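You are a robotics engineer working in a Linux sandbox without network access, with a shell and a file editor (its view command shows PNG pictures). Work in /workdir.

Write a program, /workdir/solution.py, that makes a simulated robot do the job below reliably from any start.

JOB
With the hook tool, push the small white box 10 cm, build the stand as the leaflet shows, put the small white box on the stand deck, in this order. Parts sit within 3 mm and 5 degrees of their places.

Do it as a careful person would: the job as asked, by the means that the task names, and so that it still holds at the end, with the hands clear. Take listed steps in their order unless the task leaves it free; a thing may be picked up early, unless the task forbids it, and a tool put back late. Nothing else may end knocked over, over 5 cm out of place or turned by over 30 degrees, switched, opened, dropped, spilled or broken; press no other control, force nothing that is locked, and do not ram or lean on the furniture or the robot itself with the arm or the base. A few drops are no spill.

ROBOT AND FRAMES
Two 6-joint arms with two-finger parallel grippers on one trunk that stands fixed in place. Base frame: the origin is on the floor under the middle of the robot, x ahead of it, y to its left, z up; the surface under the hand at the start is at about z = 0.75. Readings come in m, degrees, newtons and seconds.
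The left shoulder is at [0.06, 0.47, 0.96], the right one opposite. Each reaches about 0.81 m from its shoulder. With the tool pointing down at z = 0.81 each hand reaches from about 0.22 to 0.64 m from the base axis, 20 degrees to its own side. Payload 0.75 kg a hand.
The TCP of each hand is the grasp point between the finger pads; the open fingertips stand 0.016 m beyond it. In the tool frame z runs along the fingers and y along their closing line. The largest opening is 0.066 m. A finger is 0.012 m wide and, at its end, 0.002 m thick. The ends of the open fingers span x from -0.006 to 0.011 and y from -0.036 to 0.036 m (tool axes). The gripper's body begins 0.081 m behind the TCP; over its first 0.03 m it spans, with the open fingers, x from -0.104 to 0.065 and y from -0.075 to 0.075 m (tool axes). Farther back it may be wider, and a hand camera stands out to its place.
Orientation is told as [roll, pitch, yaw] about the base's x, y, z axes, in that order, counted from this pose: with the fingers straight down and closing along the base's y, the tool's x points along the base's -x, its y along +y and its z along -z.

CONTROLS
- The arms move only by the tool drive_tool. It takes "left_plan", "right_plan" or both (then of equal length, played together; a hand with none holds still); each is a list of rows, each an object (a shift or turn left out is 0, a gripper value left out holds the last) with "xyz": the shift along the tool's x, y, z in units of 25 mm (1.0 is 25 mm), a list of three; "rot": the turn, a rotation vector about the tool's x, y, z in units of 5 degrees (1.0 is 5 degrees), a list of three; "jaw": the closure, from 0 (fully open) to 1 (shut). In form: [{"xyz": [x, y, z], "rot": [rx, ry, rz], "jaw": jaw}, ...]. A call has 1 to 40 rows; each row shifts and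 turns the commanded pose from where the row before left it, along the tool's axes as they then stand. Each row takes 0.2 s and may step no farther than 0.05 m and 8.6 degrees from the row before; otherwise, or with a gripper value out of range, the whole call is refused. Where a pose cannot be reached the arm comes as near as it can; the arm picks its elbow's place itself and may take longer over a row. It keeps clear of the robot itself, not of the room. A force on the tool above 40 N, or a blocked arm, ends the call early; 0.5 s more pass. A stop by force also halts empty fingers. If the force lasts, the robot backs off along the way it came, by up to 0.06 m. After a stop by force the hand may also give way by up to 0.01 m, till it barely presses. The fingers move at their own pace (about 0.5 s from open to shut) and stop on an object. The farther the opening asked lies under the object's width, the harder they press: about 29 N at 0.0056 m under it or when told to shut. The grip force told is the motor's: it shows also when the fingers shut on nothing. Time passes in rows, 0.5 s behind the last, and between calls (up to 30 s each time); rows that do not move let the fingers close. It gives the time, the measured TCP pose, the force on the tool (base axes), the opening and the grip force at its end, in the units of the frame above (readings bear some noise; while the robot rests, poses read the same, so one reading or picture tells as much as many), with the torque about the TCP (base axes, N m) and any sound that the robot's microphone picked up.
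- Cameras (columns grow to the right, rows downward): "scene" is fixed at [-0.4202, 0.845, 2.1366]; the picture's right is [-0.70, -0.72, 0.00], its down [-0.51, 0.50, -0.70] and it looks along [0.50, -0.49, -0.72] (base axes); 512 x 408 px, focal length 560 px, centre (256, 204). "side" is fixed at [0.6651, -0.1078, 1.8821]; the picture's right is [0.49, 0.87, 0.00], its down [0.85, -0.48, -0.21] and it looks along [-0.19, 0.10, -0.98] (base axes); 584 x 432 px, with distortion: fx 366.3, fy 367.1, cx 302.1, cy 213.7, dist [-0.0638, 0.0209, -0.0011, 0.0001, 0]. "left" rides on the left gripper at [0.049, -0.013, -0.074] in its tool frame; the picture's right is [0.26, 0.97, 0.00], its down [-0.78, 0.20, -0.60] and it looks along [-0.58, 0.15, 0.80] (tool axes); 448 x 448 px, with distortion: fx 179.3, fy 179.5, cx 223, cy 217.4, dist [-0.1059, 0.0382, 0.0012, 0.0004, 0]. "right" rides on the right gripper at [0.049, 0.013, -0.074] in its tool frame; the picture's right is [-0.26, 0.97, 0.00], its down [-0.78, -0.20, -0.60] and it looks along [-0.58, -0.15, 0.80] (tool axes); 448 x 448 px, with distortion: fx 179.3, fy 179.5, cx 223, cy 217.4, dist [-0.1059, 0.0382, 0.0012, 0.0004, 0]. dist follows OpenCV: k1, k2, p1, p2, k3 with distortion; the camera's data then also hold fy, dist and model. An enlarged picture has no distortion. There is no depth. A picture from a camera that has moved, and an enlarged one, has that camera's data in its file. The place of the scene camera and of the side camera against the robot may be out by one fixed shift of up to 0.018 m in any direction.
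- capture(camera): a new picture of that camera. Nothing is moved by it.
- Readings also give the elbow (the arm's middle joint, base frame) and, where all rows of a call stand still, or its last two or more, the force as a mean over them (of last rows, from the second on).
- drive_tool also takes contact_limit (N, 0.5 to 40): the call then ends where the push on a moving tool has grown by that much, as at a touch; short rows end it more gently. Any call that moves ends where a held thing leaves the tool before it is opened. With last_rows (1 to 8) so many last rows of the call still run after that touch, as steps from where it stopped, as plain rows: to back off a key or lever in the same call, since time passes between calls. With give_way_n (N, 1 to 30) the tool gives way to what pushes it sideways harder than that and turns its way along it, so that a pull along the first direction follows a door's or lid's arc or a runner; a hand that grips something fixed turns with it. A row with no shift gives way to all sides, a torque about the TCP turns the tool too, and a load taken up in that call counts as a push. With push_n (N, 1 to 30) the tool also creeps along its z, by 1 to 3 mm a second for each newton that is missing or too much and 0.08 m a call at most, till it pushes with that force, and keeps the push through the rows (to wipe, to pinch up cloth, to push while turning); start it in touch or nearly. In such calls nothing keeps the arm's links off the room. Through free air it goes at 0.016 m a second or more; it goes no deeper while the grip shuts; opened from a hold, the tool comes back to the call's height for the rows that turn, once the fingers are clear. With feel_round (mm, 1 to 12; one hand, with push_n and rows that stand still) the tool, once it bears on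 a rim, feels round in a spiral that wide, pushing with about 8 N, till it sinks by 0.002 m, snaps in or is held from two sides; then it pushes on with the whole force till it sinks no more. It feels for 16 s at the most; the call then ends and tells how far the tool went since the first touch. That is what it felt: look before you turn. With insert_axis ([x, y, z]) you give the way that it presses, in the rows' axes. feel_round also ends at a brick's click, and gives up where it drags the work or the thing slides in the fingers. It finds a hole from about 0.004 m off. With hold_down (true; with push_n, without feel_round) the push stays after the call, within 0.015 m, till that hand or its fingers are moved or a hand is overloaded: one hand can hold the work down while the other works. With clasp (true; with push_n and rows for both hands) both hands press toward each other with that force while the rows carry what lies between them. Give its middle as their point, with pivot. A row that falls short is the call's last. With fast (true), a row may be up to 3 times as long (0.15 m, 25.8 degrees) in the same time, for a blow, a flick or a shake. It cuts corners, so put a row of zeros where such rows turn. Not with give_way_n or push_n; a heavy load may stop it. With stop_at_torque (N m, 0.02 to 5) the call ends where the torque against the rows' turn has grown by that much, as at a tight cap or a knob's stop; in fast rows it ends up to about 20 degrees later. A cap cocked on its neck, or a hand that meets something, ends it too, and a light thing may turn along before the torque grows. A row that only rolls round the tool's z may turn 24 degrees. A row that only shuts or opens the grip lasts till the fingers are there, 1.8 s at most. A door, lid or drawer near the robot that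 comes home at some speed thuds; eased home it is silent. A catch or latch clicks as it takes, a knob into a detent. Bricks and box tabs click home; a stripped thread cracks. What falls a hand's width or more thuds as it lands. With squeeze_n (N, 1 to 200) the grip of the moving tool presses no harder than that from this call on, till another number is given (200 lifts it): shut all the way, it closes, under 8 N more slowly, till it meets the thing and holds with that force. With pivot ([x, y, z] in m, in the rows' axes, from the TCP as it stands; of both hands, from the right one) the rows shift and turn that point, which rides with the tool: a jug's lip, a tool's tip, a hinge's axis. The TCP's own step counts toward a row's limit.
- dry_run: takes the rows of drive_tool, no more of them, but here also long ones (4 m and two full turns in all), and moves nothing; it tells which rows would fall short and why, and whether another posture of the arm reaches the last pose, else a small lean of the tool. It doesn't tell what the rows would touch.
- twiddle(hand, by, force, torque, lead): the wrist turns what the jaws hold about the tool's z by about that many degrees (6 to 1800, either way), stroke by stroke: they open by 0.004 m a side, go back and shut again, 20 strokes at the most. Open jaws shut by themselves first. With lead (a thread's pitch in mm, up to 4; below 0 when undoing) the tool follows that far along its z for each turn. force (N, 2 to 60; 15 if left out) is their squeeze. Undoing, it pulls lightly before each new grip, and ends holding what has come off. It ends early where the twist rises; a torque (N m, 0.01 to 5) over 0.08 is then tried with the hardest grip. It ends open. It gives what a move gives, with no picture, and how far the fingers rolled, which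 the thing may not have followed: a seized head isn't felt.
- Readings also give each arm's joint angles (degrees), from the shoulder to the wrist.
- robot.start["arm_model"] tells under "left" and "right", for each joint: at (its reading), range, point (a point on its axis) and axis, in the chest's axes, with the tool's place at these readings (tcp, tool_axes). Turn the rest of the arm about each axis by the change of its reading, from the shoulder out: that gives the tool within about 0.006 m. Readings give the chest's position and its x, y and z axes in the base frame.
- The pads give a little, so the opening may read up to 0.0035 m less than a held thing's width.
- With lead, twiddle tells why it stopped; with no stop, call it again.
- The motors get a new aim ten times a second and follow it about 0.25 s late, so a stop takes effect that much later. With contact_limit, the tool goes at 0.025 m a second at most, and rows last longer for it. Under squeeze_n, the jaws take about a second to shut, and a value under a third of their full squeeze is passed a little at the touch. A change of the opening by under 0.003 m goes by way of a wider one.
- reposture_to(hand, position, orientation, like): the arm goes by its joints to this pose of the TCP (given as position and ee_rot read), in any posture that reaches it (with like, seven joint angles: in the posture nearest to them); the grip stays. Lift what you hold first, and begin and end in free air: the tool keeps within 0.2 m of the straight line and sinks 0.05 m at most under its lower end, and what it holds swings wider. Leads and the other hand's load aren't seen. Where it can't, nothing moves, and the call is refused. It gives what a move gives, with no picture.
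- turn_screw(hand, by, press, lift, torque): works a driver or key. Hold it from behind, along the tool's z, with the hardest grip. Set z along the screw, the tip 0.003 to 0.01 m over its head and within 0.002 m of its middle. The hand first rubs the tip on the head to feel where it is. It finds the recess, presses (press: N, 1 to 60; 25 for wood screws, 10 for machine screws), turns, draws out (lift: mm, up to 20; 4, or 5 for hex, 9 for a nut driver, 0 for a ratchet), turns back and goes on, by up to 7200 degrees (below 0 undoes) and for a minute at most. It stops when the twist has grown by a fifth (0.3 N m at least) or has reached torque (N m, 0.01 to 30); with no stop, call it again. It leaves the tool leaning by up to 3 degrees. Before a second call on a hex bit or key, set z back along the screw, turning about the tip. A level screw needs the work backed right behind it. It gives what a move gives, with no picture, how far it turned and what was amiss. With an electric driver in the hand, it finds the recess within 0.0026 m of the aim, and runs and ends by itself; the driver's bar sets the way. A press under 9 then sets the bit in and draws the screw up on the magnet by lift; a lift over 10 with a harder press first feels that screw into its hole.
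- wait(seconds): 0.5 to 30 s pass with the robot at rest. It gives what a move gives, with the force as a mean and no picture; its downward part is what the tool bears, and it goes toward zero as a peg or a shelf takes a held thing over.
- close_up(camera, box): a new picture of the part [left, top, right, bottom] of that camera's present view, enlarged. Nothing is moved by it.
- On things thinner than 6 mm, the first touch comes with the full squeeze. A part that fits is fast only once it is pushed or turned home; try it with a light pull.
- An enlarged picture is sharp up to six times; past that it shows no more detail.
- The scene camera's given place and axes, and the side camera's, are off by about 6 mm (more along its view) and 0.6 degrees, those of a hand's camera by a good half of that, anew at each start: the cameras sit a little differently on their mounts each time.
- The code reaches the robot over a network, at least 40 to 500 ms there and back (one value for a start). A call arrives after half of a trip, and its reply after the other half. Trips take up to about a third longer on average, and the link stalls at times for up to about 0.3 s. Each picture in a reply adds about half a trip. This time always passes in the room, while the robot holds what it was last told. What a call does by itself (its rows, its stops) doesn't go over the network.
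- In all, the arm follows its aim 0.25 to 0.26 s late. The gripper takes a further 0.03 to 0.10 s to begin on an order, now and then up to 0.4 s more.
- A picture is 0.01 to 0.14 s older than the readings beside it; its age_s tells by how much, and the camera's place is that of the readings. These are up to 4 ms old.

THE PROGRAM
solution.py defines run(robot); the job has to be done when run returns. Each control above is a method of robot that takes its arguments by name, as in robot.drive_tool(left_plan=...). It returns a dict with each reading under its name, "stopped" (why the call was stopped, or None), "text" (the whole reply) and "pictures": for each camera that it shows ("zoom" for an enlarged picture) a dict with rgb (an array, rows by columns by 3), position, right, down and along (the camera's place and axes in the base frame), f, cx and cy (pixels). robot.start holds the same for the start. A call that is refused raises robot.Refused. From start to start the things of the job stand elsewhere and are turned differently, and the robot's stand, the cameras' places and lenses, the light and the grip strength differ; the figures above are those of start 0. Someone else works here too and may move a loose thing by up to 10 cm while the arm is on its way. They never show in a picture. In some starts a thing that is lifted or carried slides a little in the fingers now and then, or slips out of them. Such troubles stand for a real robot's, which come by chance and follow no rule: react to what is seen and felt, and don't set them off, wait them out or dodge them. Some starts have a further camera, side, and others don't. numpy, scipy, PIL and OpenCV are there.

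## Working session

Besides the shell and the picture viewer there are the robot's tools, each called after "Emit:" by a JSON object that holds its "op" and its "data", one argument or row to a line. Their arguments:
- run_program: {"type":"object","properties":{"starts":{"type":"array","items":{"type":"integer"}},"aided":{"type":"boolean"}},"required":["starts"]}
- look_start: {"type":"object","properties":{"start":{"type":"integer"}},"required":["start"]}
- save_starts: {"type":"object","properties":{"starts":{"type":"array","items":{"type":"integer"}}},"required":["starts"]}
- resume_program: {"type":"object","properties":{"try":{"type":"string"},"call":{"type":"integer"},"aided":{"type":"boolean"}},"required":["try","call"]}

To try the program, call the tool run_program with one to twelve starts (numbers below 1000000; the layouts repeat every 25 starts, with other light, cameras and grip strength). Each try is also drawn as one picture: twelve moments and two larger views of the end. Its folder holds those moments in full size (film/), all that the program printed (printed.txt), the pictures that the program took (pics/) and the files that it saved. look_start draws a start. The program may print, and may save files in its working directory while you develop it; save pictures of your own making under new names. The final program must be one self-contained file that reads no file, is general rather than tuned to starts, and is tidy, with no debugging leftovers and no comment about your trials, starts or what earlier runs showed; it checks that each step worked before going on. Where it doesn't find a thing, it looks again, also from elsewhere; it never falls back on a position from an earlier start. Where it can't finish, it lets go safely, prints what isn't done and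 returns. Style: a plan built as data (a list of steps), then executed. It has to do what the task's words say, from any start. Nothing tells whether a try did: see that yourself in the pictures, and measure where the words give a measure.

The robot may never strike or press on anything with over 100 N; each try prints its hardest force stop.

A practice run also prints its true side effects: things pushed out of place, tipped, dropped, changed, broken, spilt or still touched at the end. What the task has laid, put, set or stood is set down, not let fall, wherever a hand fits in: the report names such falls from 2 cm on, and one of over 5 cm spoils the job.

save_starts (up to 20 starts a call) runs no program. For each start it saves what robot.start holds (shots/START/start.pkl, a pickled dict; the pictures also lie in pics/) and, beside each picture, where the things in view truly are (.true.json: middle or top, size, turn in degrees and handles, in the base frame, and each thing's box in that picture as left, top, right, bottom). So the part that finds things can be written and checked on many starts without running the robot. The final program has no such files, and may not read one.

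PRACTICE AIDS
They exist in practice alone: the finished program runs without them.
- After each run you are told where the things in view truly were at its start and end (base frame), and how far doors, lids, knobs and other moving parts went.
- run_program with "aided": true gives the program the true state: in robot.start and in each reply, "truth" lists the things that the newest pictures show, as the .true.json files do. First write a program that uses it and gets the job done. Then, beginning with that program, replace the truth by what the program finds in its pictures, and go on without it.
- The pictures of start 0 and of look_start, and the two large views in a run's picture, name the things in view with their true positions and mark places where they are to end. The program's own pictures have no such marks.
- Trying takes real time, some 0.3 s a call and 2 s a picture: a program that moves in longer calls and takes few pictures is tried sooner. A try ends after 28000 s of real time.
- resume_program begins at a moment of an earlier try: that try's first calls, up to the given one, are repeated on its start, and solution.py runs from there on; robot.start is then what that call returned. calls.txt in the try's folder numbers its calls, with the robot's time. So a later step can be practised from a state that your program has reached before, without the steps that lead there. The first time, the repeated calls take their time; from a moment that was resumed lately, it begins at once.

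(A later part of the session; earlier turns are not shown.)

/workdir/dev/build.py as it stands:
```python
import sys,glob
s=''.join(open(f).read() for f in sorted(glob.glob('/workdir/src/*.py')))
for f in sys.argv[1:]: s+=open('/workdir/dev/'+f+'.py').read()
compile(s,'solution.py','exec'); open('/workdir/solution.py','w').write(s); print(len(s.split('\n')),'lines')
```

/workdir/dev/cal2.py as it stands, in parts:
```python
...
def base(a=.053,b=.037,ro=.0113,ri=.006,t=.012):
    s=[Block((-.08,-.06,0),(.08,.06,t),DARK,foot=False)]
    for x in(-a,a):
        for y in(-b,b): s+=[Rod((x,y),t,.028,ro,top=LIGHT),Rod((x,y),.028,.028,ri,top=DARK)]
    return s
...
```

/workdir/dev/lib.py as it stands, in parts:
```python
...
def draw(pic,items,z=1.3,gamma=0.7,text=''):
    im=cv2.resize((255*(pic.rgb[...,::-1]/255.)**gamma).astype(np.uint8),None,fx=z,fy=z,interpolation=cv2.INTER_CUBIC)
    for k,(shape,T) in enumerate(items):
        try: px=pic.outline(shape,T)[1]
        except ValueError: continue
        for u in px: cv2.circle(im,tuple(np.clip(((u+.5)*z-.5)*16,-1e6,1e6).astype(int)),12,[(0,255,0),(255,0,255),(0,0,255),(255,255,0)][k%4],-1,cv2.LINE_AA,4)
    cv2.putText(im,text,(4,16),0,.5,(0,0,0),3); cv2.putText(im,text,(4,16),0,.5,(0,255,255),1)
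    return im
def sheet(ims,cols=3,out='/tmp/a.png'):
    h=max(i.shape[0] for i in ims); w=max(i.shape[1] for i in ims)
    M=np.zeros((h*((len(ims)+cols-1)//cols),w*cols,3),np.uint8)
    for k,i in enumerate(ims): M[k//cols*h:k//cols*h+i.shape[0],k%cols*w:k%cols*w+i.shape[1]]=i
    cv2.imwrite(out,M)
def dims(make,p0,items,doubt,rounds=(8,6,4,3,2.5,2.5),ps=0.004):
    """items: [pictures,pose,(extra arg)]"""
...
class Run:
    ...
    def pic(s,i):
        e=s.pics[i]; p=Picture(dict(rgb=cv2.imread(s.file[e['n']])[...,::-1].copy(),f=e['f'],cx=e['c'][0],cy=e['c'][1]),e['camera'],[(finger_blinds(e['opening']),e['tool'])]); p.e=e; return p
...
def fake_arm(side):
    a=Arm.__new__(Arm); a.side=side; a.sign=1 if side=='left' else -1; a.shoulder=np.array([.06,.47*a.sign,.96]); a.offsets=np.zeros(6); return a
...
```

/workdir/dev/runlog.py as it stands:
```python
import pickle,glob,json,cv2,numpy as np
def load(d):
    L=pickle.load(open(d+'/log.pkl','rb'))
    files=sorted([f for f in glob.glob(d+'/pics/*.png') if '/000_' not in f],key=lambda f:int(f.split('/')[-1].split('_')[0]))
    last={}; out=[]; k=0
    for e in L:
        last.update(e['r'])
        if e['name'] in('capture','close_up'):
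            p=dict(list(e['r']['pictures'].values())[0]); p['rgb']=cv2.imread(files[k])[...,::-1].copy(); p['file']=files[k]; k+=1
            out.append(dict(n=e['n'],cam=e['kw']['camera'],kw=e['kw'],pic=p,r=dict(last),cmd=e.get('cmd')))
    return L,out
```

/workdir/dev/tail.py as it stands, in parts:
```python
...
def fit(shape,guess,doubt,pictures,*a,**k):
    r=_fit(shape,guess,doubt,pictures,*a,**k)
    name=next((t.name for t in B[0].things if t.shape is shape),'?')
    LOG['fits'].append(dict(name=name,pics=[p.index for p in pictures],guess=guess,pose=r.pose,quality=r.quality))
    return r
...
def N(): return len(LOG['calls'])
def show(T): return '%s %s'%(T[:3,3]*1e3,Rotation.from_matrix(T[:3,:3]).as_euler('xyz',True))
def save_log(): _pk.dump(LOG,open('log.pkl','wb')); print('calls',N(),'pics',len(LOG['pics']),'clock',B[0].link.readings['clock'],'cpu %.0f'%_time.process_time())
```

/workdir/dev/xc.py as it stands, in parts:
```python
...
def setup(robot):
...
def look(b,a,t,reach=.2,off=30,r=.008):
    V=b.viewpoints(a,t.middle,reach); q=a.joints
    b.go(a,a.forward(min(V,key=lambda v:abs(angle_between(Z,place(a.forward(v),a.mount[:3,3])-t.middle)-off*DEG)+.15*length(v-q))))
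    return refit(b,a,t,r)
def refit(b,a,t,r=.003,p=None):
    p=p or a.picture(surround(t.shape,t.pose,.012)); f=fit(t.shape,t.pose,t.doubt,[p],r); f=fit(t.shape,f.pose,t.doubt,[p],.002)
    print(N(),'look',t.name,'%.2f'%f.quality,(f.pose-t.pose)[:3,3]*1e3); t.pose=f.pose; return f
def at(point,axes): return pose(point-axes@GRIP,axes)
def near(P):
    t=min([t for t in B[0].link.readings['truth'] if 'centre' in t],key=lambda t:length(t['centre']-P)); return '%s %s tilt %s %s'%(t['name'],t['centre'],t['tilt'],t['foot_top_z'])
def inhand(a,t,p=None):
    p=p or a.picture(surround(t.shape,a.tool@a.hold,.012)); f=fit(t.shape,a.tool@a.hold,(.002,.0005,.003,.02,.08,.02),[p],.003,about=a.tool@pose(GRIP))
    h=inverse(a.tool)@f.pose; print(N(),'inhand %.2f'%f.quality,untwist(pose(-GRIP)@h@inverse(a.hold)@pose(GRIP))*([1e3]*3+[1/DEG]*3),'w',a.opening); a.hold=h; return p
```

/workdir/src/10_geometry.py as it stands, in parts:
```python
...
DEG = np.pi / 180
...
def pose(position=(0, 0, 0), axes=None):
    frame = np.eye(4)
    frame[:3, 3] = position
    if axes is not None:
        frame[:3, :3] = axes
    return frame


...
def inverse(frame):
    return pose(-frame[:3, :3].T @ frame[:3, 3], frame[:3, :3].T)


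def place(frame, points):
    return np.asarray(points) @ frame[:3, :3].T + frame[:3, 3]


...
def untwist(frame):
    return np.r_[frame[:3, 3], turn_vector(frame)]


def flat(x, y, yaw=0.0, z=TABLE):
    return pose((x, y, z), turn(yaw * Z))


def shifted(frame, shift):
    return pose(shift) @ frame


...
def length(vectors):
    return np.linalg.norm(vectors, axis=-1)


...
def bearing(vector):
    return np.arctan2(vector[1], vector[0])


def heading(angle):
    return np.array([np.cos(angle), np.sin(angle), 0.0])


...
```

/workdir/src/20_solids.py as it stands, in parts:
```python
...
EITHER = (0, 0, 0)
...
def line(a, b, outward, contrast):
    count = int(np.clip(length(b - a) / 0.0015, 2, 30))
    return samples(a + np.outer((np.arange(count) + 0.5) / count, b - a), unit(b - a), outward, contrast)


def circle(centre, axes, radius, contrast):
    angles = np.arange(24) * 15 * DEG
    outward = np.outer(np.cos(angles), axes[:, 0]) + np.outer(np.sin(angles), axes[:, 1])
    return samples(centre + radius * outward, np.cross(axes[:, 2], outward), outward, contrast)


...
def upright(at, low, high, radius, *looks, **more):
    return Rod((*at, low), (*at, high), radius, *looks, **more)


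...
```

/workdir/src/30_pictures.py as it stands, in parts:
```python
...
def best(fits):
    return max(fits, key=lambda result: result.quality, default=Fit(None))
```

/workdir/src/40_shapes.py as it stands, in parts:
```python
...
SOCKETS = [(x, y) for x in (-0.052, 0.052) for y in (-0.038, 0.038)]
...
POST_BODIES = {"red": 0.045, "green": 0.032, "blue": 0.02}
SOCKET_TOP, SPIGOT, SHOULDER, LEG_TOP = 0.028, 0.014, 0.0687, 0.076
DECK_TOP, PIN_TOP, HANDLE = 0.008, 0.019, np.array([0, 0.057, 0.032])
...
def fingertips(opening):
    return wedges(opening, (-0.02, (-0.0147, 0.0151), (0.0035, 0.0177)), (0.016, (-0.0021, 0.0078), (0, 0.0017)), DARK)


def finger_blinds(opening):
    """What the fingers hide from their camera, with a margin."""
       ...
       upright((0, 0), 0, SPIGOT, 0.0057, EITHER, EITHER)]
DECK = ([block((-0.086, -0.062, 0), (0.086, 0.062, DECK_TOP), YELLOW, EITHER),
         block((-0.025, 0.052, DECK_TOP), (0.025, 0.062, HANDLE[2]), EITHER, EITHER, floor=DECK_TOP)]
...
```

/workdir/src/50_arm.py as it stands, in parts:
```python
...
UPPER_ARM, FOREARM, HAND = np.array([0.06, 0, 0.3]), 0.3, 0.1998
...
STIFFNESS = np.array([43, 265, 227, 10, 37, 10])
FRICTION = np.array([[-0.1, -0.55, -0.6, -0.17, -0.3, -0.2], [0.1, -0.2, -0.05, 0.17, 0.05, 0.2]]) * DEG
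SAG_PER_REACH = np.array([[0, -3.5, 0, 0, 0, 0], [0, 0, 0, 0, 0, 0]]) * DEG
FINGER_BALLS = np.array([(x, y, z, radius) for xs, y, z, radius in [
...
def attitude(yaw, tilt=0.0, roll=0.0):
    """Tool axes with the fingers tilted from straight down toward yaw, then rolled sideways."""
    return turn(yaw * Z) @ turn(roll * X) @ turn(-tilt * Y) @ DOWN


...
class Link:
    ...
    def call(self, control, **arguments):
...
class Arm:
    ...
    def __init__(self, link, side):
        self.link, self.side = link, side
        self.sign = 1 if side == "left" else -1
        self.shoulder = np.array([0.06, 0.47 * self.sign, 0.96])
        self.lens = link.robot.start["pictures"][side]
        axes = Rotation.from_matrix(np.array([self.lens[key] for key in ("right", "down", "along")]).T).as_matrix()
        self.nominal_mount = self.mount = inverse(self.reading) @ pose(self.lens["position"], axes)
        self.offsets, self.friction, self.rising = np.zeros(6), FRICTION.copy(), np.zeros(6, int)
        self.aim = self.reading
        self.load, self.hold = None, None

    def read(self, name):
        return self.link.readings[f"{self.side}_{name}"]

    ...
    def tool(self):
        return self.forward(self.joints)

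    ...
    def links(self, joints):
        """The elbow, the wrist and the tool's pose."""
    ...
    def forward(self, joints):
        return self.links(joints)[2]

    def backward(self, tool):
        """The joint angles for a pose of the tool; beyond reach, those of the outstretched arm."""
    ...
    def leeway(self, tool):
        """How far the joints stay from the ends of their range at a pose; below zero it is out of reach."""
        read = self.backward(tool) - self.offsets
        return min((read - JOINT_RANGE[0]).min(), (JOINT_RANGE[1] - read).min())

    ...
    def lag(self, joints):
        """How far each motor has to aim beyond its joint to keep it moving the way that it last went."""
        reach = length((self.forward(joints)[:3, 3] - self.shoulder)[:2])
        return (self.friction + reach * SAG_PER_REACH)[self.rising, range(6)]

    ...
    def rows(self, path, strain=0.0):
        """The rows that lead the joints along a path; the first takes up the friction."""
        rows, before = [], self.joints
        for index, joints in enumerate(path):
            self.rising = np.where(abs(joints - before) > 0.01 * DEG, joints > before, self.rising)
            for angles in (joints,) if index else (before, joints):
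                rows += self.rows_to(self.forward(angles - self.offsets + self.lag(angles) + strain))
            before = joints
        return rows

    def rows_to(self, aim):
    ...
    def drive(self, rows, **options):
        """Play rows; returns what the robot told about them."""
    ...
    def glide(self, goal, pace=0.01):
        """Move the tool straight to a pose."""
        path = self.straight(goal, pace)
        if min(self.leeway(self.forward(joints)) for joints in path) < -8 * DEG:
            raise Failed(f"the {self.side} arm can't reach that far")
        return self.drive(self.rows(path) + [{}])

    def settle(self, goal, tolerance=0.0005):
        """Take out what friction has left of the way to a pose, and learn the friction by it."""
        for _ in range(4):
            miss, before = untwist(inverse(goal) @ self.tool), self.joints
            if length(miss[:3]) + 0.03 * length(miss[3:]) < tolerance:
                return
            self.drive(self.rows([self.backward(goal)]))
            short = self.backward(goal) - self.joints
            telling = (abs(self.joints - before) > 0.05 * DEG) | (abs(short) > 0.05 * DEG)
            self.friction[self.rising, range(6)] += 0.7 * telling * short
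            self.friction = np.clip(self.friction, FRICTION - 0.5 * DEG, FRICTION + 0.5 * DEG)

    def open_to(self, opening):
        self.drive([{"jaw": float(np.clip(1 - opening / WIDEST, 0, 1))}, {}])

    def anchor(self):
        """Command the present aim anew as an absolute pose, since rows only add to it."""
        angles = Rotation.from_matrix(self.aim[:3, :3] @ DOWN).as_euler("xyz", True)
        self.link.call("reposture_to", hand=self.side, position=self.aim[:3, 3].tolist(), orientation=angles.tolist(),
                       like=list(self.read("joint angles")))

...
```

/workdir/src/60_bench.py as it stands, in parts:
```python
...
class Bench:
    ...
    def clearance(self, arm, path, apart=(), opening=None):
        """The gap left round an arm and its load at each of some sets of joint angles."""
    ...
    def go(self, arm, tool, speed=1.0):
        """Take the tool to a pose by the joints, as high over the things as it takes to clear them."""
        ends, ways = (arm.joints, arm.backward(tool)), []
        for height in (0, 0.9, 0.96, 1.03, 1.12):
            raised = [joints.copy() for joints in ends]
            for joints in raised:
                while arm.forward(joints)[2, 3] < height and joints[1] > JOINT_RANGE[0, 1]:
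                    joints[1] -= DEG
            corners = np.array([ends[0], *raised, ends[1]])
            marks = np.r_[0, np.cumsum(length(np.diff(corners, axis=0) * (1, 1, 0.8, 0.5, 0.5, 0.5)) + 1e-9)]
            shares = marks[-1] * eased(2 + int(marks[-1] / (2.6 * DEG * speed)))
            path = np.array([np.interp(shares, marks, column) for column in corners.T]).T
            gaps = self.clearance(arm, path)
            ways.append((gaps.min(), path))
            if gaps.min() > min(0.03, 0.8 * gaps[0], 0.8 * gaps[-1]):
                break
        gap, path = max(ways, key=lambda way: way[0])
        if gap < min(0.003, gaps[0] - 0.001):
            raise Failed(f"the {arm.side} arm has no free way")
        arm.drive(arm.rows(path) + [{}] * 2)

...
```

Emit:
{"op": "run_program", "data": {
  "starts": [23,8],
  "aided": true
}}

```text
start 23: the program ran to its end; ended at 380 s after 282 calls; force stops 0; side effects: none; picture: runs/011_start23/film.png
truly, at the start (base frame, m): hook tool middle [0.682, 0.154, 0.771], turned -81.0 degrees; small white box middle [0.682, 0.265, 0.784], turned -86.0 degrees; stand base middle [0.392, 0.083, 0.764], turned 158.0 degrees; stand deck middle [0.498, -0.246, 0.766], turned 176.0 degrees; stand leg middle [0.414, 0.389, 0.794], turned -92.0 degrees; stand leg middle [0.41, 0.285, 0.794], turned -92.0 degrees; stand leg middle [0.304, 0.392, 0.794], turned -92.0 degrees; stand leg middle [0.3, 0.288, 0.794], turned -92.0 degrees; red marker post middle [0.286, -0.398, 0.787], turned -82.0 degrees; green marker post middle [0.33, -0.308, 0.776], turned -3.0 degrees; blue marker post middle [0.291, -0.264, 0.77], turned -10.0 degrees; stand deck top [0.499, -0.242, 0.758], turned 176.0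 degrees; leg tray middle [0.357, 0.339, 0.76], turned -92.0 degrees; table scale tare button middle [0.444, 0.52, 0.769], slid to -0.0 (shut 0.0, open 0.002); table scale middle [0.53, 0.575, 0.759], turned -90.0 degrees; deck tray middle [0.368, -0.448, 0.758], turned -82.0 degrees
truly, at the end (base frame, m): hook tool middle [0.682, 0.154, 0.771], turned -81.0 degrees; small white box middle [0.682, 0.265, 0.784], turned -86.0 degrees; stand base middle [0.392, 0.083, 0.764], turned 158.0 degrees; stand deck middle [0.498, -0.246, 0.766], turned 176.0 degrees; stand leg middle [0.414, 0.389, 0.794], turned -92.0 degrees; stand leg middle [0.41, 0.285, 0.794], turned -92.0 degrees; stand leg middle [0.304, 0.392, 0.794], turned -92.0 degrees; stand leg middle [0.3, 0.288, 0.794], turned -92.0 degrees; red marker post middle [0.286, -0.398, 0.787], turned -82.0 degrees; green marker post middle [0.33, -0.308, 0.776], turned -3.0 degrees; blue marker post middle [0.291, -0.264, 0.77], turned -10.0 degrees; stand deck top [0.499, -0.242, 0.758], turned 176.0 degrees; table scale tare button middle [0.444, 0.52, 0.769], slid to -0.0 (shut 0.0, open 0.002); leg tray middle [0.357, 0.339, 0.76], turned -92.0 degrees; table scale middle [0.53, 0.575, 0.759], turned -90.0 degrees
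truly, parts that move: table scale tare button slides from 0 (shut) to 2 (open) mm: -0 at the start, -0 to -0 on the way, -0 at the end
left [0.5 0.8 0.5 0.6] [-1.0 -0.7 -0.4 -0.3]
left [1.5 1.0 0.9 0.8] [1.2 0.5 0.4 0.0]
left [0.9 1.1 0.8 0.7] [-2.8 -1.6 0.1 0.1]
right [1.1 0.7 0.9 0.6] [-0.7 0.0 -0.2 -0.0]
right [1.6 0.9 1.1 0.8] [0.9 0.4 0.3 0.3]
right [0.9 1.0 0.6 1.0] [-2.7 -1.2 -0.5 -1.7]
calls 282 pics 0 clock 379.7 cpu 2

start 8: the program ran to its end; ended at 368 s after 281 calls; force stops 0; side effects: none; picture: runs/011_start8/film.png
truly, at the start (base frame, m): hook tool middle [0.715, 0.298, 0.771], turned -77.0 degrees; small white box middle [0.702, 0.343, 0.784], turned -124.0 degrees; stand base middle [0.465, -0.026, 0.764], turned -104.0 degrees; stand deck middle [0.452, -0.275, 0.78], turned -6.0 degrees; stand leg middle [0.417, 0.486, 0.794], turned -92.0 degrees; stand leg middle [0.413, 0.383, 0.794], turned -92.0 degrees; stand leg middle [0.307, 0.49, 0.794], turned -92.0 degrees; stand leg middle [0.303, 0.386, 0.794], turned -92.0 degrees; red marker post middle [0.288, -0.306, 0.787], turned -89.0 degrees; green marker post middle [0.319, -0.331, 0.78], turned 170.0 degrees; blue marker post middle [0.388, -0.159, 0.77], turned -32.0 degrees; stand deck top [0.452, -0.28, 0.772], turned -6.0 degrees; leg tray middle [0.36, 0.436, 0.76], turned -92.0 degrees; deck tray middle [0.363, -0.365, 0.758], turned -89.0 degrees; table scale tare button middle [0.444, 0.62, 0.769], slid to -0.0 (shut 0.0, open 0.002)
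truly, at the end (base frame, m): hook tool middle [0.715, 0.298, 0.771], turned -77.0 degrees; small white box middle [0.702, 0.343, 0.784], turned -124.0 degrees; stand base middle [0.465, -0.026, 0.764], turned -104.0 degrees; stand deck middle [0.452, -0.275, 0.78], turned -6.0 degrees; stand leg middle [0.417, 0.486, 0.794], turned -92.0 degrees; stand leg middle [0.413, 0.383, 0.794], turned -92.0 degrees; stand leg middle [0.307, 0.49, 0.794], turned -92.0 degrees; stand leg middle [0.303, 0.386, 0.794], turned -92.0 degrees; red marker post middle [0.288, -0.306, 0.787], turned -89.0 degrees; green marker post middle [0.319, -0.331, 0.78], turned 170.0 degrees; blue marker post middle [0.388, -0.159, 0.77], turned -32.0 degrees; stand deck top [0.452, -0.28, 0.772], turned -6.0 degrees; leg tray middle [0.36, 0.436, 0.76], turned -92.0 degrees; table scale tare button middle [0.444, 0.62, 0.769], slid to -0.0 (shut 0.0, open 0.002); table scale middle [0.53, 0.675, 0.759], turned -90.0 degrees; deck tray middle [0.363, -0.365, 0.758], turned -89.0 degrees
truly, parts that move: table scale tare button slides from 0 (shut) to 2 (open) mm: -0 at the start, -0 to -0 on the way, -0 at the end; test lamp switch turns from -7 (shut) to 7 (open) degrees: 7 at the start, 7 to 7 on the way, 7 at the end
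left [1.1 0.9 1.0 1.0] [0.7 -0.2 -0.0 0.2]
left [2.3 1.2 0.8 0.9] [1.9 1.0 0.8 0.8]
left [0.6 0.8 0.5 0.5] [-2.0 -1.6 -1.0 0.1]
right [0.8 0.7 0.9 1.0] [-0.3 -0.3 0.0 -0.2]
right [1.8 1.2 1.0 1.0] [0.8 0.5 0.3 0.1]
right [1.1 1.1 0.9 0.8] [-0.9 -0.3 -0.4 -0.0]
calls 281 pics 0 clock 368.3 cpu 2
```

```bash
cd /workdir/dev && cat > t.py <<'E'
from lib import *
ims=[]
for d in('011_start23','011_start8'):
  r=Run(d); D=r.L['data']
  for j in range(6):
    im=np.full((300,300,3),255,np.uint8); lo,hi=[(-.3,.3),(-3,.3),(-.9,.3),(-.6,.6),(-.7,.5),(-.6,.6)][j]
    fy=lambda v:int((hi-v)/(hi-lo)*300)
    for v in np.arange(-3,1,.1 if j!=1 else .5): cv2.line(im,(0,fy(v)),(300,fy(v)),(0,0,0) if abs(v)<1e-6 else (225,225,225))
    cv2.line(im,(150,0),(150,300),(0,0,0))
    for h,it,q0,q1,q2,m,ri,g in D: cv2.circle(im,(int(150+np.clip((q2-q0)[j]/DEG,-.7,.7)*200),fy((m-q2)[j]/DEG)),2,(0,0,220) if h=='left' else (220,0,0),-1 if ri[j] else 1)
    cv2.putText(im,'J%d %g..%g'%(j+1,lo,hi),(2,14),0,.45,(0,0,0)); ims.append(im)
  print([(c['name'][:4],c['r']['clock']) for c in r.calls[10:16]])
sheet(ims,6)
E
python t.py
```

```text
[('repo', 22.8), ('wait', 24.1), ('driv', 25.7), ('repo', 26.6), ('wait', 28.0), ('repo', 28.9)]
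[('wait', 22.9), ('driv', 24.3), ('repo', 25.2), ('wait', 26.4), ('repo', 27.2), ('wait', 28.5)]
```

View /tmp/a.png

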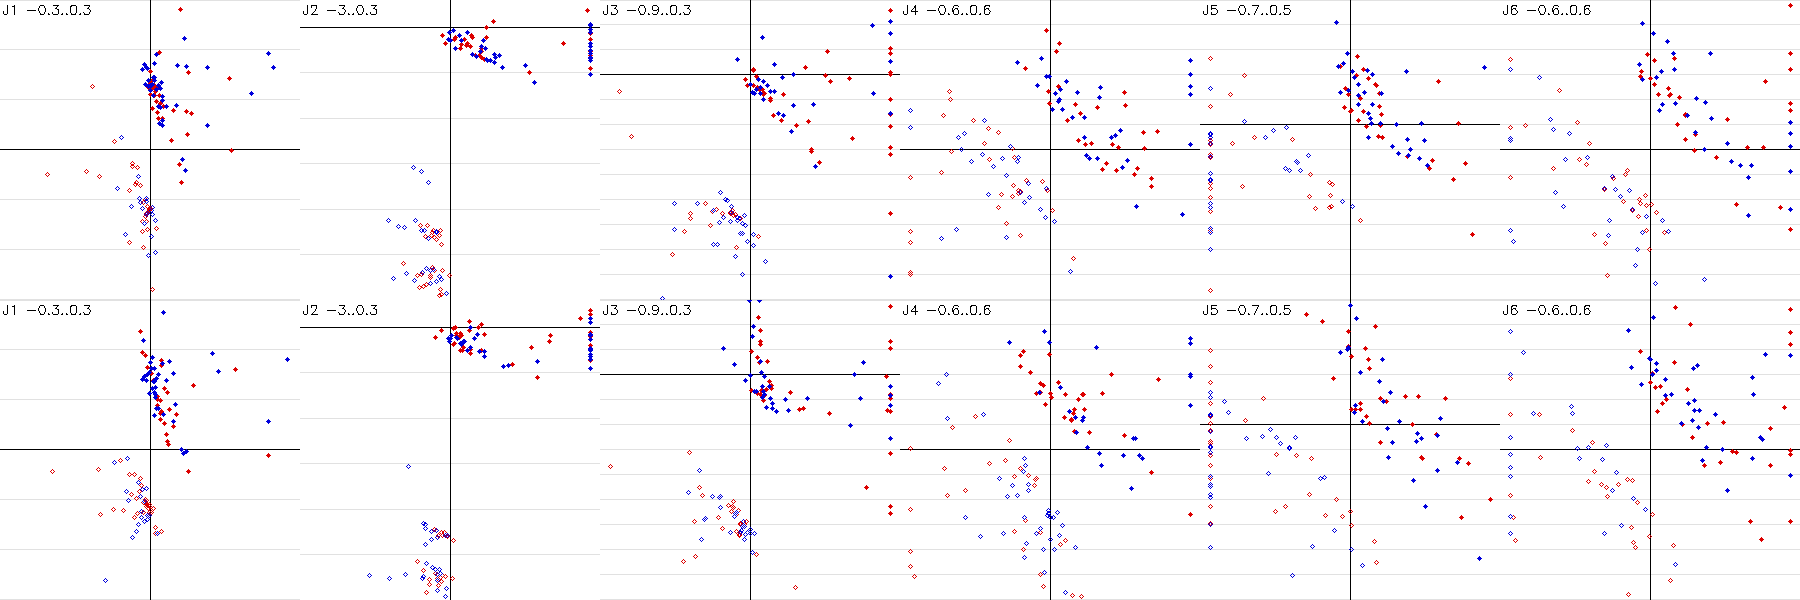

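```bash
cd /workdir/dev && cat > t.py <<'E'
from lib import *
D=Run('011_start23').L['data']+Run('011_start8').L['data']
for j in range(6):
  for s in(0,1):
    A=[];y=[]
    for h,it,q0,q1,q2,m,ri,g in D:
        if ri[j]==s and (abs(g-q0)[j]>(.08 if j in(0,1) else .15)*DEG):
            a=fake_arm(h); el,wr,T=a.links(q2); c=(wr+T[:3,3])/2; A.append([1,(c-[a.shoulder,a.shoulder,el,wr,wr,wr][j])@heading(q2[0])][:2 if j in(1,2) else 1]); y.append((m-q2)[j]/DEG)
    A=np.array(A); k=np.linalg.lstsq(A,y,rcond=None)[0]; print(j+1,s,len(y),k,'%.2f'%np.std(y-A@k),A.min(0),A.max(0),'%.2f'%np.mean(y))
def leg(sp=.014,sr=.0055,ch=.003,tr=.0035,top=.069,pr=.0038,ph=.0745,ptr=.0025,lt=.0765):
    return [upright((0,0),sp,top,.009,EITHER,EITHER,EITHER),upright((0,0),top,ph,pr,EITHER,EITHER),upright((0,0),ph,lt,ptr,None,None,EITHER),upright((0,0),ch,sp,sr,EITHER,EITHER),upright((0,0),0,ch,tr,None,EITHER)]
items=[]
for d in('008_start23','008_start21'):
    r=Run(d); print([(i,e['n'],e['side'][0]) for i,e in enumerate(r.pics) if i>14])
    for i,e in enumerate(r.pics):
        if e['side']=='right' and r.pics[i-1]['side']=='left' and i>19:
            f=[f for f in r.fits if i-1 in f['pics']][-1]; T=r.calls[e['n']-1]['arms']['left']['tool']; p=r.pic(i); p.blinds.append((finger_blinds(.0166),T)); p2=r.pic(i-1)
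            g=T@inverse(p2.e['tool'])@f['pose']
            for pp,gg in((p,g),(p2,f['pose'])):
                items.append([[pp],best(fit(leg(),shifted(gg,dz*Z),[.003]*3+[.03]*3,[pp],.003) for dz in(-.002,0,.002)).pose])
p=dims(leg,leg.__defaults__,items,[.003]*3+[.03]*3,rounds=(10,8,8,6,6,4,3,2.5,2.5),ps=.001); sheet([draw(it[0][0],[(leg(*p),it[1])],1.1) for it in items[:6]],3)
E
python t.py
```

```text
1 0 28 [-0.13] 0.06 [1] [1] -0.13
1 1 45 [0.14] 0.07 [1] [1] 0.14
2 0 51 [-0.39 -4.15] 0.08 [1.00 0.31] [1.00 0.59] -2.64
2 1 104 [0.30 -1.18] 0.09 [1.00 0.30] [1.00 0.59] -0.16
3 0 25 [-0.75 0.34] 0.16 [1.00 0.24] [1.00 0.33] -0.64
3 1 68 [0.41 -1.54] 0.21 [1.00 0.24] [1.00 0.33] -0.04
4 0 68 [-0.24] 0.19 [1] [1] -0.24
4 1 54 [0.16] 0.19 [1] [1] 0.16
5 0 86 [-0.15] 0.22 [1] [1] -0.15
5 1 72 [0.11] 0.18 [1] [1] 0.11
6 0 59 [-0.15] 0.23 [1] [1] -0.15
6 1 79 [0.22] 0.23 [1] [1] 0.22
[(15, 50, 'l'), (16, 57, 'l'), (17, 59, 'l'), (18, 64, 'r'), (19, 65, 'l'), (20, 66, 'l'), (21, 70, 'l'), (22, 71, 'l'), (23, 76, 'r'), (24, 78, 'r'), (25, 85, 'r'), (26, 86, 'l'), (27, 90, 'l'), (28, 92, 'l'), (29, 95, 'l'), (30, 102, 'l'), (31, 104, 'l'), (32, 107, 'l'), (33, 108, 'l'), (34, 113, 'l'), (35, 114, 'l'), (36, 119, 'r'), (37, 121, 'r'), (38, 128, 'r'), (39, 129, 'l'), (40, 133, 'l')]
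[(15, 50, 'l'), (16, 57, 'l'), (17, 59, 'l'), (18, 64, 'r'), (19, 65, 'l'), (20, 66, 'l'), (21, 71, 'l'), (22, 72, 'l'), (23, 77, 'r'), (24, 79, 'r'), (25, 86, 'r'), (26, 87, 'l'), (27, 91, 'l'), (28, 93, 'l'), (29, 96, 'l'), (30, 103, 'l'), (31, 105, 'l'), (32, 108, 'l'), (33, 109, 'l'), (34, 114, 'l'), (35, 115, 'l'), (36, 120, 'r'), (37, 122, 'r'), (38, 129, 'r'), (39, 130, 'l'), (40, 134, 'l')]
[13.98 5.99 1.95 4.61 68.47 4.01 74.50 2.84 76.07] q [0.85 0.89 0.89 0.84 0.79 0.90 0.84 0.84]
```

View /tmp/a.png

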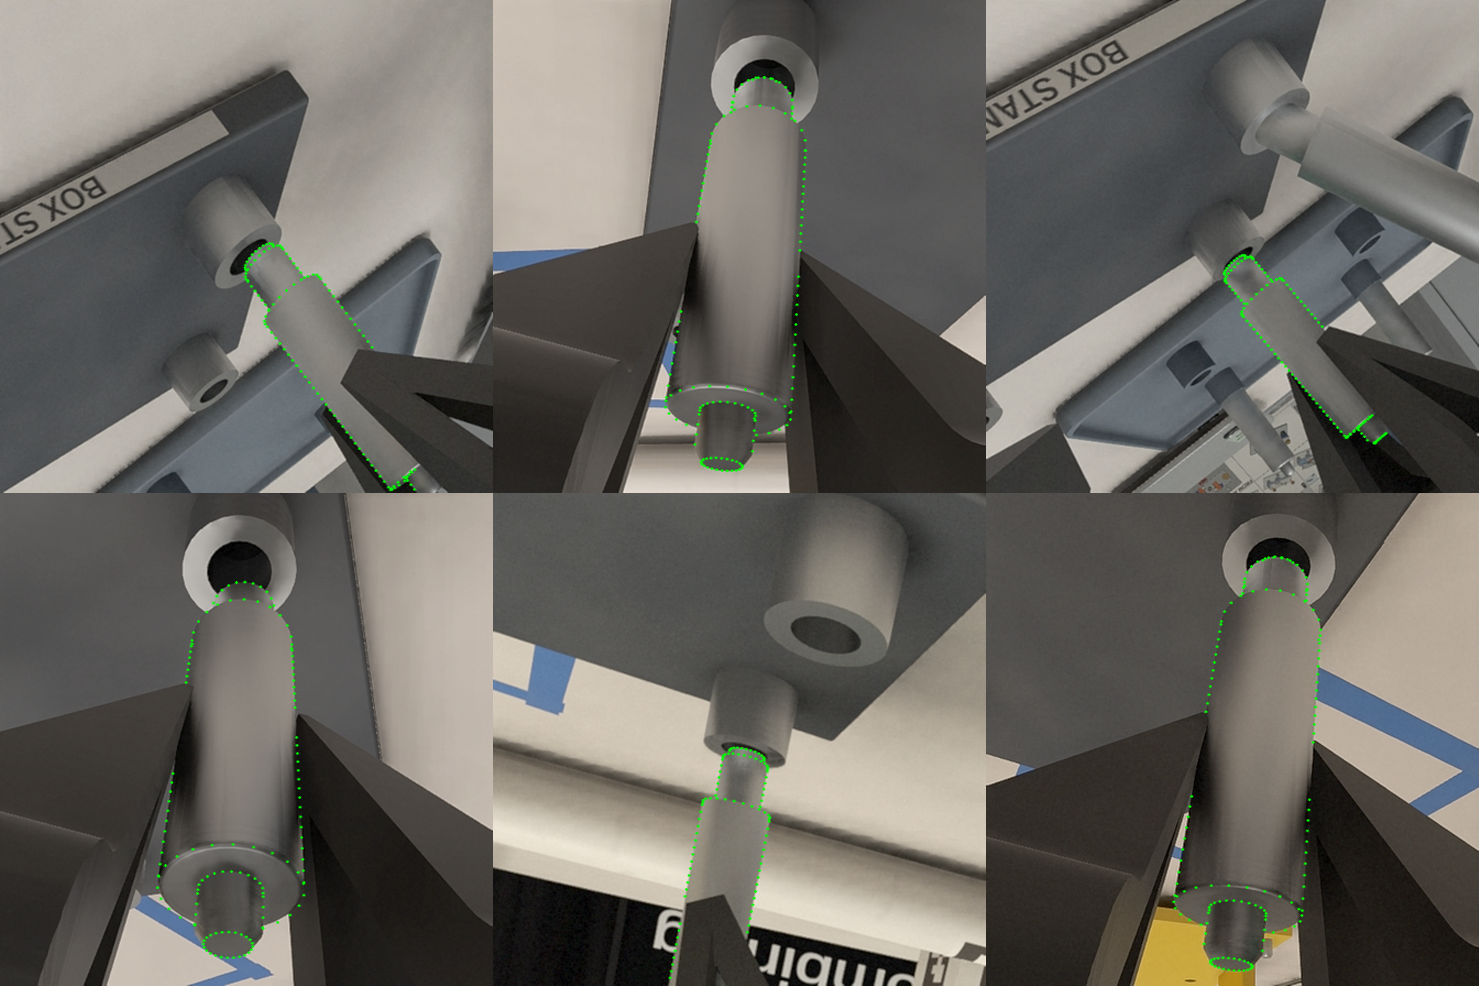

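```bash
cd /workdir && python - <<'E'
s=open('src/40_shapes.py').read()
s=s.replace("0.028, 0.014, 0.0687, 0.076","0.028, 0.014, 0.0685, 0.076")
s=s[:s.index("LEG = [")]+'''LEG = [upright((0, 0), 0, 0.002, 0.0046, None, EITHER), upright((0, 0), 0.002, SPIGOT, 0.006, EITHER, EITHER),
       upright((0, 0), SPIGOT, SHOULDER, 0.009, EITHER, EITHER, EITHER),
       upright((0, 0), SHOULDER, 0.0745, 0.004, EITHER, EITHER), upright((0, 0), 0.0745, LEG_TOP, 0.0028, rim_b=EITHER)]
'''+s[s.index("DECK = ("):]
s=s.replace("(-0.02, (-0.0147, 0.0151), (0.0035, 0.0177)), (0.016, (-0.0021, 0.0078), (0, 0.0017))","(-0.0207, (-0.0143, 0.0155), (0.0035, 0.0177)), (0.0153, (-0.0017, 0.0082), (0, 0.0017))")
open('src/40_shapes.py','w').write(s)
s=open('src/50_arm.py').read()
s=s.replace("[[-0.1, -0.55, -0.6, -0.17, -0.3, -0.2], [0.1, -0.2, -0.05, 0.17, 0.05, 0.2]]","[[-0.12, -0.39, -0.62, -0.2, -0.2, -0.2], [0.12, 0.3, -0.08, 0.2, 0.1, 0.2]]").replace("[[0, -3.5, 0, 0, 0, 0], [0, 0, 0, 0, 0, 0]]","[[0, -4.15, 0, 0, 0, 0], [0, -1.18, 0, 0, 0, 0]]")
s=s.replace("self.offsets, self.friction, self.rising = np.zeros(6), FRICTION.copy(), np.zeros(6, int)","self.offsets, self.rising, self.trim = np.zeros(6), np.zeros(6, int), np.zeros(3)")
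s=s.replace('''        reach = length((self.forward(joints)[:3, 3] - self.shoulder)[:2])
        return (self.friction + reach''','''        reach = length((place(self.forward(joints), -HAND / 2 * Z) - self.shoulder)[:2])
        return (FRICTION + reach''')
s=s.replace("rows += self.rows_to(self.forward(angles - self.offsets + self.lag(angles) + strain))","rows += self.rows_to(shifted(self.forward(angles - self.offsets + self.lag(angles) + strain), self.trim))")
s=s[:s.index("    def settle(")]+'''    def nudge(self, goal):
        """Make a small move as an absolute command, which is finer than rows, and let the arm come to rest."""
        self.rows([self.backward(goal)])
        self.anchor()
        self.link.call("wait", seconds=0.5)

    def settle(self, goal, tolerance, points=((0, 0, 0),)):
        """Take out what friction and load have left of the way to a pose, as judged at points of the tool."""
        for attempt in range(7):
            misses = place(goal, points) - place(self.tool, points)
            if attempt and length(misses * (1, 1, 0.5)).max() < tolerance * (0.8 + 0.1 * attempt):
                break
            self.trim = np.clip(self.trim + misses.mean(0) * (0.25, 0.25, 0.5) * (attempt > 0), -0.012, 0.012)
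            self.nudge(goal)

'''+s[s.index("    def open_to("):]
open('src/50_arm.py','w').write(s)
s=open('src/60_bench.py').read()
s=s.replace("        arm.drive(arm.rows(path) + [{}] * 2)","        arm.trim = np.zeros(3)\n        arm.drive(arm.rows(path) + [{}] * 3)")
open('src/60_bench.py','w').write(s)
E
cat > dev/x4.py <<'E'

def run(robot):
    try:
        b=setup(robot); a=b.left; o=b.right; box=b.box
        for k,(tilt,xa,za) in enumerate(((-12,-.005,-.03),(0,-.0105,-.04),(25,.004,-.025))):
            look(b,a,box,.22); side=1 if tilt>10 else -1; C=[]
            for n in range(4):
                yaw=bearing(box.pose[:,0])+n*np.pi/2; R=attitude(yaw,tilt*DEG); P=box.pose[:3,3]+.068*Z+side*.034*heading(yaw); C.append(inverse(box.pose)@pose(P-R@[xa,0,za],R))
            def sc(G): T=box.pose@G; return min(a.leeway(T),.3)+20*min(.015,b.clearance(a,[a.backward(T),a.backward(T@pose((-side*.03,0,0)))],[box]).min())-.05*abs(a.backward(T)[5])
            G=max(C,key=sc); print('score %.2f'%sc(G))
            if a.leeway(box.pose@G)<0: continue
            out=pose((-side*.022,0,0)); b.go(a,shifted(box.pose@G@out,.05*Z)); a.glide(box.pose@G@out); a.nudge(box.pose@G@out)
            if side<0: refit(b,a,box)
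            n=N(); a.settle(box.pose@G@out,.0008); a.nudge(box.pose@G); print(N()-n,untwist(inverse(box.pose@G)@a.tool)[:3]*1e3)
            refit(b,a,box); print(near(box.middle)); a.open_to(0); print('w',a.opening,a.read('grip_force')); a.load,a.hold=box,inverse(a.tool)@box.pose; inhand(a,box); T=a.tool
            try:
                a.glide(shifted(T,.018*Z),.004); inhand(a,box); print(near(box.middle),(a.tool-T)[:3,3]*1e3); b.link.call('wait',seconds=15); inhand(a,box); print(near(box.middle))
            except Failed as e: print(e)
            a.glide(T,.004); a.open_to(.066); a.load=None; a.glide(T@out,.004); a.glide(shifted(T@out,.06*Z))
        look(b,a,b.base,.25); s=min(SOCKETS,key=lambda s:length(place(b.base.pose,(*s,0))-a.shoulder)); P=place(b.base.pose,(*s,.0235)); G=at(P,attitude(bearing(P-a.shoulder),15*DEG))
        a.open_to(.045); b.go(a,shifted(G,.05*Z)); a.glide(shifted(G,.004*Z)); a.settle(G,.001); a.open_to(0); print('w',a.opening); h=inverse(a.tool)@b.base.pose
        goal=shifted(b.base.pose,(-.09,.04,0))@flat(0,0,-40*DEG,0); a.glide(goal@inverse(h)); a.open_to(.045); a.glide(shifted(a.tool,.05*Z)); b.base.pose=goal; look(b,a,b.base,.25); print(show(goal),show(b.base.pose))
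    except Exception: _tb.print_exc()
    finally: save_log()
E
python dev/build.py tail xc x4
```

```text
1001 lines
```

Emit:
{"op": "run_program", "data": {
  "starts": [0,11],
  "aided": true
}}

```text
start 0: the program ran to its end; ended at 331 s after 127 calls; force stops 0; side effects: white box broken; picture: runs/012_start0/film.png
truly, at the start (base frame, m): hook tool middle [0.719, 0.26, 0.771], turned -87.0 degrees; small white box middle [0.5, 0.175, 0.784], turned -61.0 degrees; stand base middle [0.453, -0.016, 0.764], turned 16.0 degrees; stand deck middle [0.548, -0.272, 0.778], turned 27.0 degrees; stand leg middle [0.468, 0.423, 0.794], turned -85.0 degrees; stand leg middle [0.476, 0.319, 0.794], turned -85.0 degrees; stand leg middle [0.358, 0.414, 0.794], turned -85.0 degrees; stand leg middle [0.366, 0.311, 0.794], turned -85.0 degrees; red marker post middle [0.347, -0.297, 0.787], turned -91.0 degrees; green marker post middle [0.41, -0.167, 0.776], turned -47.0 degrees; blue marker post middle [0.378, -0.51, 0.77], turned -25.0 degrees; stand deck top [0.549, -0.276, 0.77], turned 27.0 degrees; deck tray middle [0.421, -0.358, 0.758], turned -91.0 degrees; leg tray middle [0.417, 0.367, 0.76], turned -85.0 degrees
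truly, at the end (base frame, m): hook tool middle [0.719, 0.26, 0.771], turned -87.0 degrees; small white box middle [0.502, 0.175, 0.784], turned -59.0 degrees; stand base middle [0.39, 0.034, 0.764], turned 1.0 degrees; stand deck middle [0.548, -0.272, 0.778], turned 27.0 degrees; stand leg middle [0.468, 0.423, 0.794], turned -85.0 degrees; stand leg middle [0.476, 0.319, 0.794], turned -85.0 degrees; stand leg middle [0.358, 0.414, 0.794], turned -85.0 degrees; stand leg middle [0.366, 0.311, 0.794], turned -85.0 degrees; red marker post middle [0.347, -0.297, 0.787], turned -91.0 degrees; green marker post middle [0.41, -0.167, 0.776], turned -47.0 degrees; blue marker post middle [0.378, -0.51, 0.77], turned -25.0 degrees; stand deck top [0.549, -0.276, 0.77], turned 27.0 degrees; leg tray middle [0.417, 0.367, 0.76], turned -85.0 degrees; deck tray middle [0.421, -0.358, 0.758], turned -91.0 degrees
truly, parts that move: table scale tare button slides from 0 (shut) to 2 (open) mm: -0 at the start, -0 to -0 on the way, -0 at the end
43 look box 0.87 [-3.9 1.8 0.8]
score 0.58
48 look box 0.78 [0.8 -0.4 -0.8]
6 [0.5 -0.7 0.7]
55 look box 0.83 [-0.4 0.2 -0.2]
small white box [0.5, 0.175, 0.784] tilt 0 [0.75, 0.818]
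w 0.057 25.6
57 inhand 0.53 [-0.4 0.1 -0.6 0.4 0.2 -0.1] w 0.057
59 inhand 0.58 [0.3 0.0 -0.4 -0.0 -0.2 -0.0] w 0.057
small white box [0.499, 0.174, 0.8] tilt 1 [0.765, 0.834] [-0.3 0.2 15.9]
61 inhand 0.59 [-0.1 -0.0 0.1 0.0 0.2 0.0] w 0.0568
small white box [0.501, 0.172, 0.805] tilt 0 [0.771, 0.84]
67 look box 0.71 [1.1 0.1 -0.9]
score 0.49
72 look box 0.68 [1.8 -5.6 0.5]
10 [1.2 -1.1 1.6]
83 look box 0.64 [-1.0 1.9 0.0]
small white box [0.5, 0.174, 0.784] tilt 0 [0.75, 0.818]
w 0.0592 28.6
85 inhand 0.53 [-1.8 0.6 1.4 1.2 -1.0 1.5] w 0.0592
87 inhand 0.48 [-0.6 0.0 0.3 -0.1 -0.1 -0.2] w 0.0587
small white box [0.499, 0.173, 0.799] tilt 0 [0.765, 0.833] [-0.9 -0.3 15.5]
  TEXT 88 heard: crack
89 inhand 0.50 [-0.7 0.0 0.3 0.5 -0.9 0.5] w 0.0583
small white box [0.501, 0.172, 0.805] tilt 1 [0.771, 0.84]
95 look box 0.38 [-0.3 3.2 0.1]
score 0.56
4 [-0.5 -0.5 0.0]
104 look box 0.68 [-0.2 -2.0 0.4]
small white box [0.5, 0.174, 0.784] tilt 0 [0.75, 0.818]
w 0.0539 27.5
106 inhand 0.61 [-0.2 0.6 -0.3 1.6 -0.5 0.6] w 0.0539
108 inhand 0.70 [-0.5 0.5 0.1 0.4 -0.7 -0.0] w 0.0539
small white box [0.501, 0.177, 0.8] tilt 0 [0.766, 0.834] [-0.7 1.5 14.9]
110 inhand 0.75 [-0.2 0.3 -0.0 -0.0 -0.5 -0.0] w 0.0539
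small white box [0.503, 0.175, 0.806] tilt 1 [0.771, 0.84]
116 look base 0.83 [-0.0 0.1 0.2]
w 0.0209
127 look base 0.08 [3.1 -1.4 0.0]
[359.5 26.0 750.2] [0.1 0.1 -24.0] [362.6 24.7 750.2] [0.1 0.1 -23.1]
calls 127 pics 33 clock 330.9 cpu 13

start 11: the program ran to its end; ended at 369 s after 119 calls; force stops 0; side effects: none; picture: runs/012_start11/film.png
truly, at the start (base frame, m): hook tool middle [0.72, 0.246, 0.771], turned -77.0 degrees; small white box middle [0.406, 0.204, 0.784], turned -106.0 degrees; stand base middle [0.42, -0.005, 0.764], turned -78.0 degrees; stand deck middle [0.514, -0.379, 0.777], turned -29.0 degrees; stand leg middle [0.433, 0.463, 0.794], turned -87.0 degrees; stand leg middle [0.439, 0.359, 0.794], turned -87.0 degrees; stand leg middle [0.323, 0.456, 0.794], turned -87.0 degrees; stand leg middle [0.329, 0.352, 0.794], turned -87.0 degrees; red marker post middle [0.285, -0.31, 0.787], turned -84.0 degrees; green marker post middle [0.376, -0.244, 0.776], turned -7.0 degrees; blue marker post middle [0.376, -0.186, 0.77], turned 165.0 degrees; stand deck top [0.511, -0.383, 0.769], turned -29.0 degrees; deck tray middle [0.366, -0.361, 0.758], turned -84.0 degrees; leg tray middle [0.381, 0.407, 0.76], turned -87.0 degrees; box stand leaflet middle [0.746, -0.238, 0.883], turned -89.0 degrees
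truly, at the end (base frame, m): hook tool middle [0.72, 0.246, 0.771], turned -77.0 degrees; small white box middle [0.412, 0.202, 0.784], turned -107.0 degrees; stand base middle [0.372, 0.041, 0.764], turned -83.0 degrees; stand deck middle [0.514, -0.379, 0.777], turned -29.0 degrees; stand leg middle [0.433, 0.463, 0.794], turned -87.0 degrees; stand leg middle [0.439, 0.359, 0.794], turned -87.0 degrees; stand leg middle [0.323, 0.456, 0.794], turned -87.0 degrees; stand leg middle [0.329, 0.352, 0.794], turned -87.0 degrees; red marker post middle [0.285, -0.31, 0.787], turned -84.0 degrees; green marker post middle [0.376, -0.244, 0.776], turned -7.0 degrees; blue marker post middle [0.376, -0.186, 0.77], turned 165.0 degrees; stand deck top [0.511, -0.383, 0.769], turned -29.0 degrees; deck tray middle [0.366, -0.361, 0.758], turned -84.0 degrees; leg tray middle [0.381, 0.407, 0.76], turned -87.0 degrees
truly, parts that move: table scale tare button slides from 0 (shut) to 2 (open) mm: -0 at the start, -0 to -0 on the way, -0 at the end
41 look box 0.86 [2.6 -4.6 -1.4]
score 0.58
46 look box 0.78 [0.7 -0.2 0.6]
6 [-1.0 -0.1 -0.3]
53 look box 0.71 [-0.1 -0.2 0.2]
small white box [0.406, 0.204, 0.784] tilt 0 [0.75, 0.818]
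w 0.0581 24.0
55 inhand 0.53 [0.5 -0.0 -0.5 -0.1 0.1 0.5] w 0.0581
57 inhand 0.52 [-0.0 -0.0 -0.0 -0.0 -0.0 -0.0] w 0.0581
small white box [0.407, 0.206, 0.799] tilt 0 [0.765, 0.834] [0.3 1.0 14.8]
59 inhand 0.52 [0.0 -0.0 -0.0 -0.0 0.1 0.1] w 0.0581
small white box [0.409, 0.204, 0.804] tilt 0 [0.77, 0.838]
65 look box 0.58 [1.6 2.8 -0.1]
score 0.51
70 look box 0.66 [4.3 -2.4 -0.3]
4 [-0.2 -0.7 0.5]
75 look box 0.63 [-1.3 0.3 -0.3]
small white box [0.407, 0.205, 0.784] tilt 0 [0.75, 0.818]
w 0.0587 27.9
77 inhand 0.61 [2.5 -1.0 -1.6 0.5 0.4 0.0] w 0.0587
79 inhand 0.58 [0.1 -0.4 -0.1 -0.1 0.1 -0.3] w 0.0584
small white box [0.408, 0.206, 0.8] tilt 0 [0.766, 0.834] [-0.4 0.3 15.3]
81 inhand 0.60 [-0.3 -0.2 0.2 -0.5 -1.0 -1.1] w 0.0581
small white box [0.411, 0.204, 0.805] tilt 1 [0.77, 0.84]
87 look box 0.58 [-2.4 -1.8 0.2]
score 0.51
4 [-1.0 0.8 -0.4]
96 look box 0.72 [0.8 0.1 0.1]
small white box [0.409, 0.204, 0.784] tilt 0 [0.75, 0.818]
w 0.0564 24.6
98 inhand 0.84 [0.2 0.5 0.4 0.7 0.3 0.2] w 0.0564
100 inhand 0.84 [-0.0 0.1 0.0 -0.0 -0.1 -0.0] w 0.0564
small white box [0.413, 0.204, 0.8] tilt 0 [0.766, 0.834] [1.3 0.8 15.7]
102 inhand 0.77 [-0.8 0.8 0.6 -1.2 -0.9 0.1] w 0.0564
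small white box [0.414, 0.203, 0.804] tilt 0 [0.77, 0.838]
108 look base 0.89 [0.7 0.5 0.1]
w 0.0218
119 look base 0.06 [-0.7 -2.4 -0.0]
[330.7 30.9 750.1] [-0.1 0.3 -118.9] [330.0 28.5 750.0] [-0.1 0.4 -118.0]
calls 119 pics 33 clock 368.7 cpu 11
```

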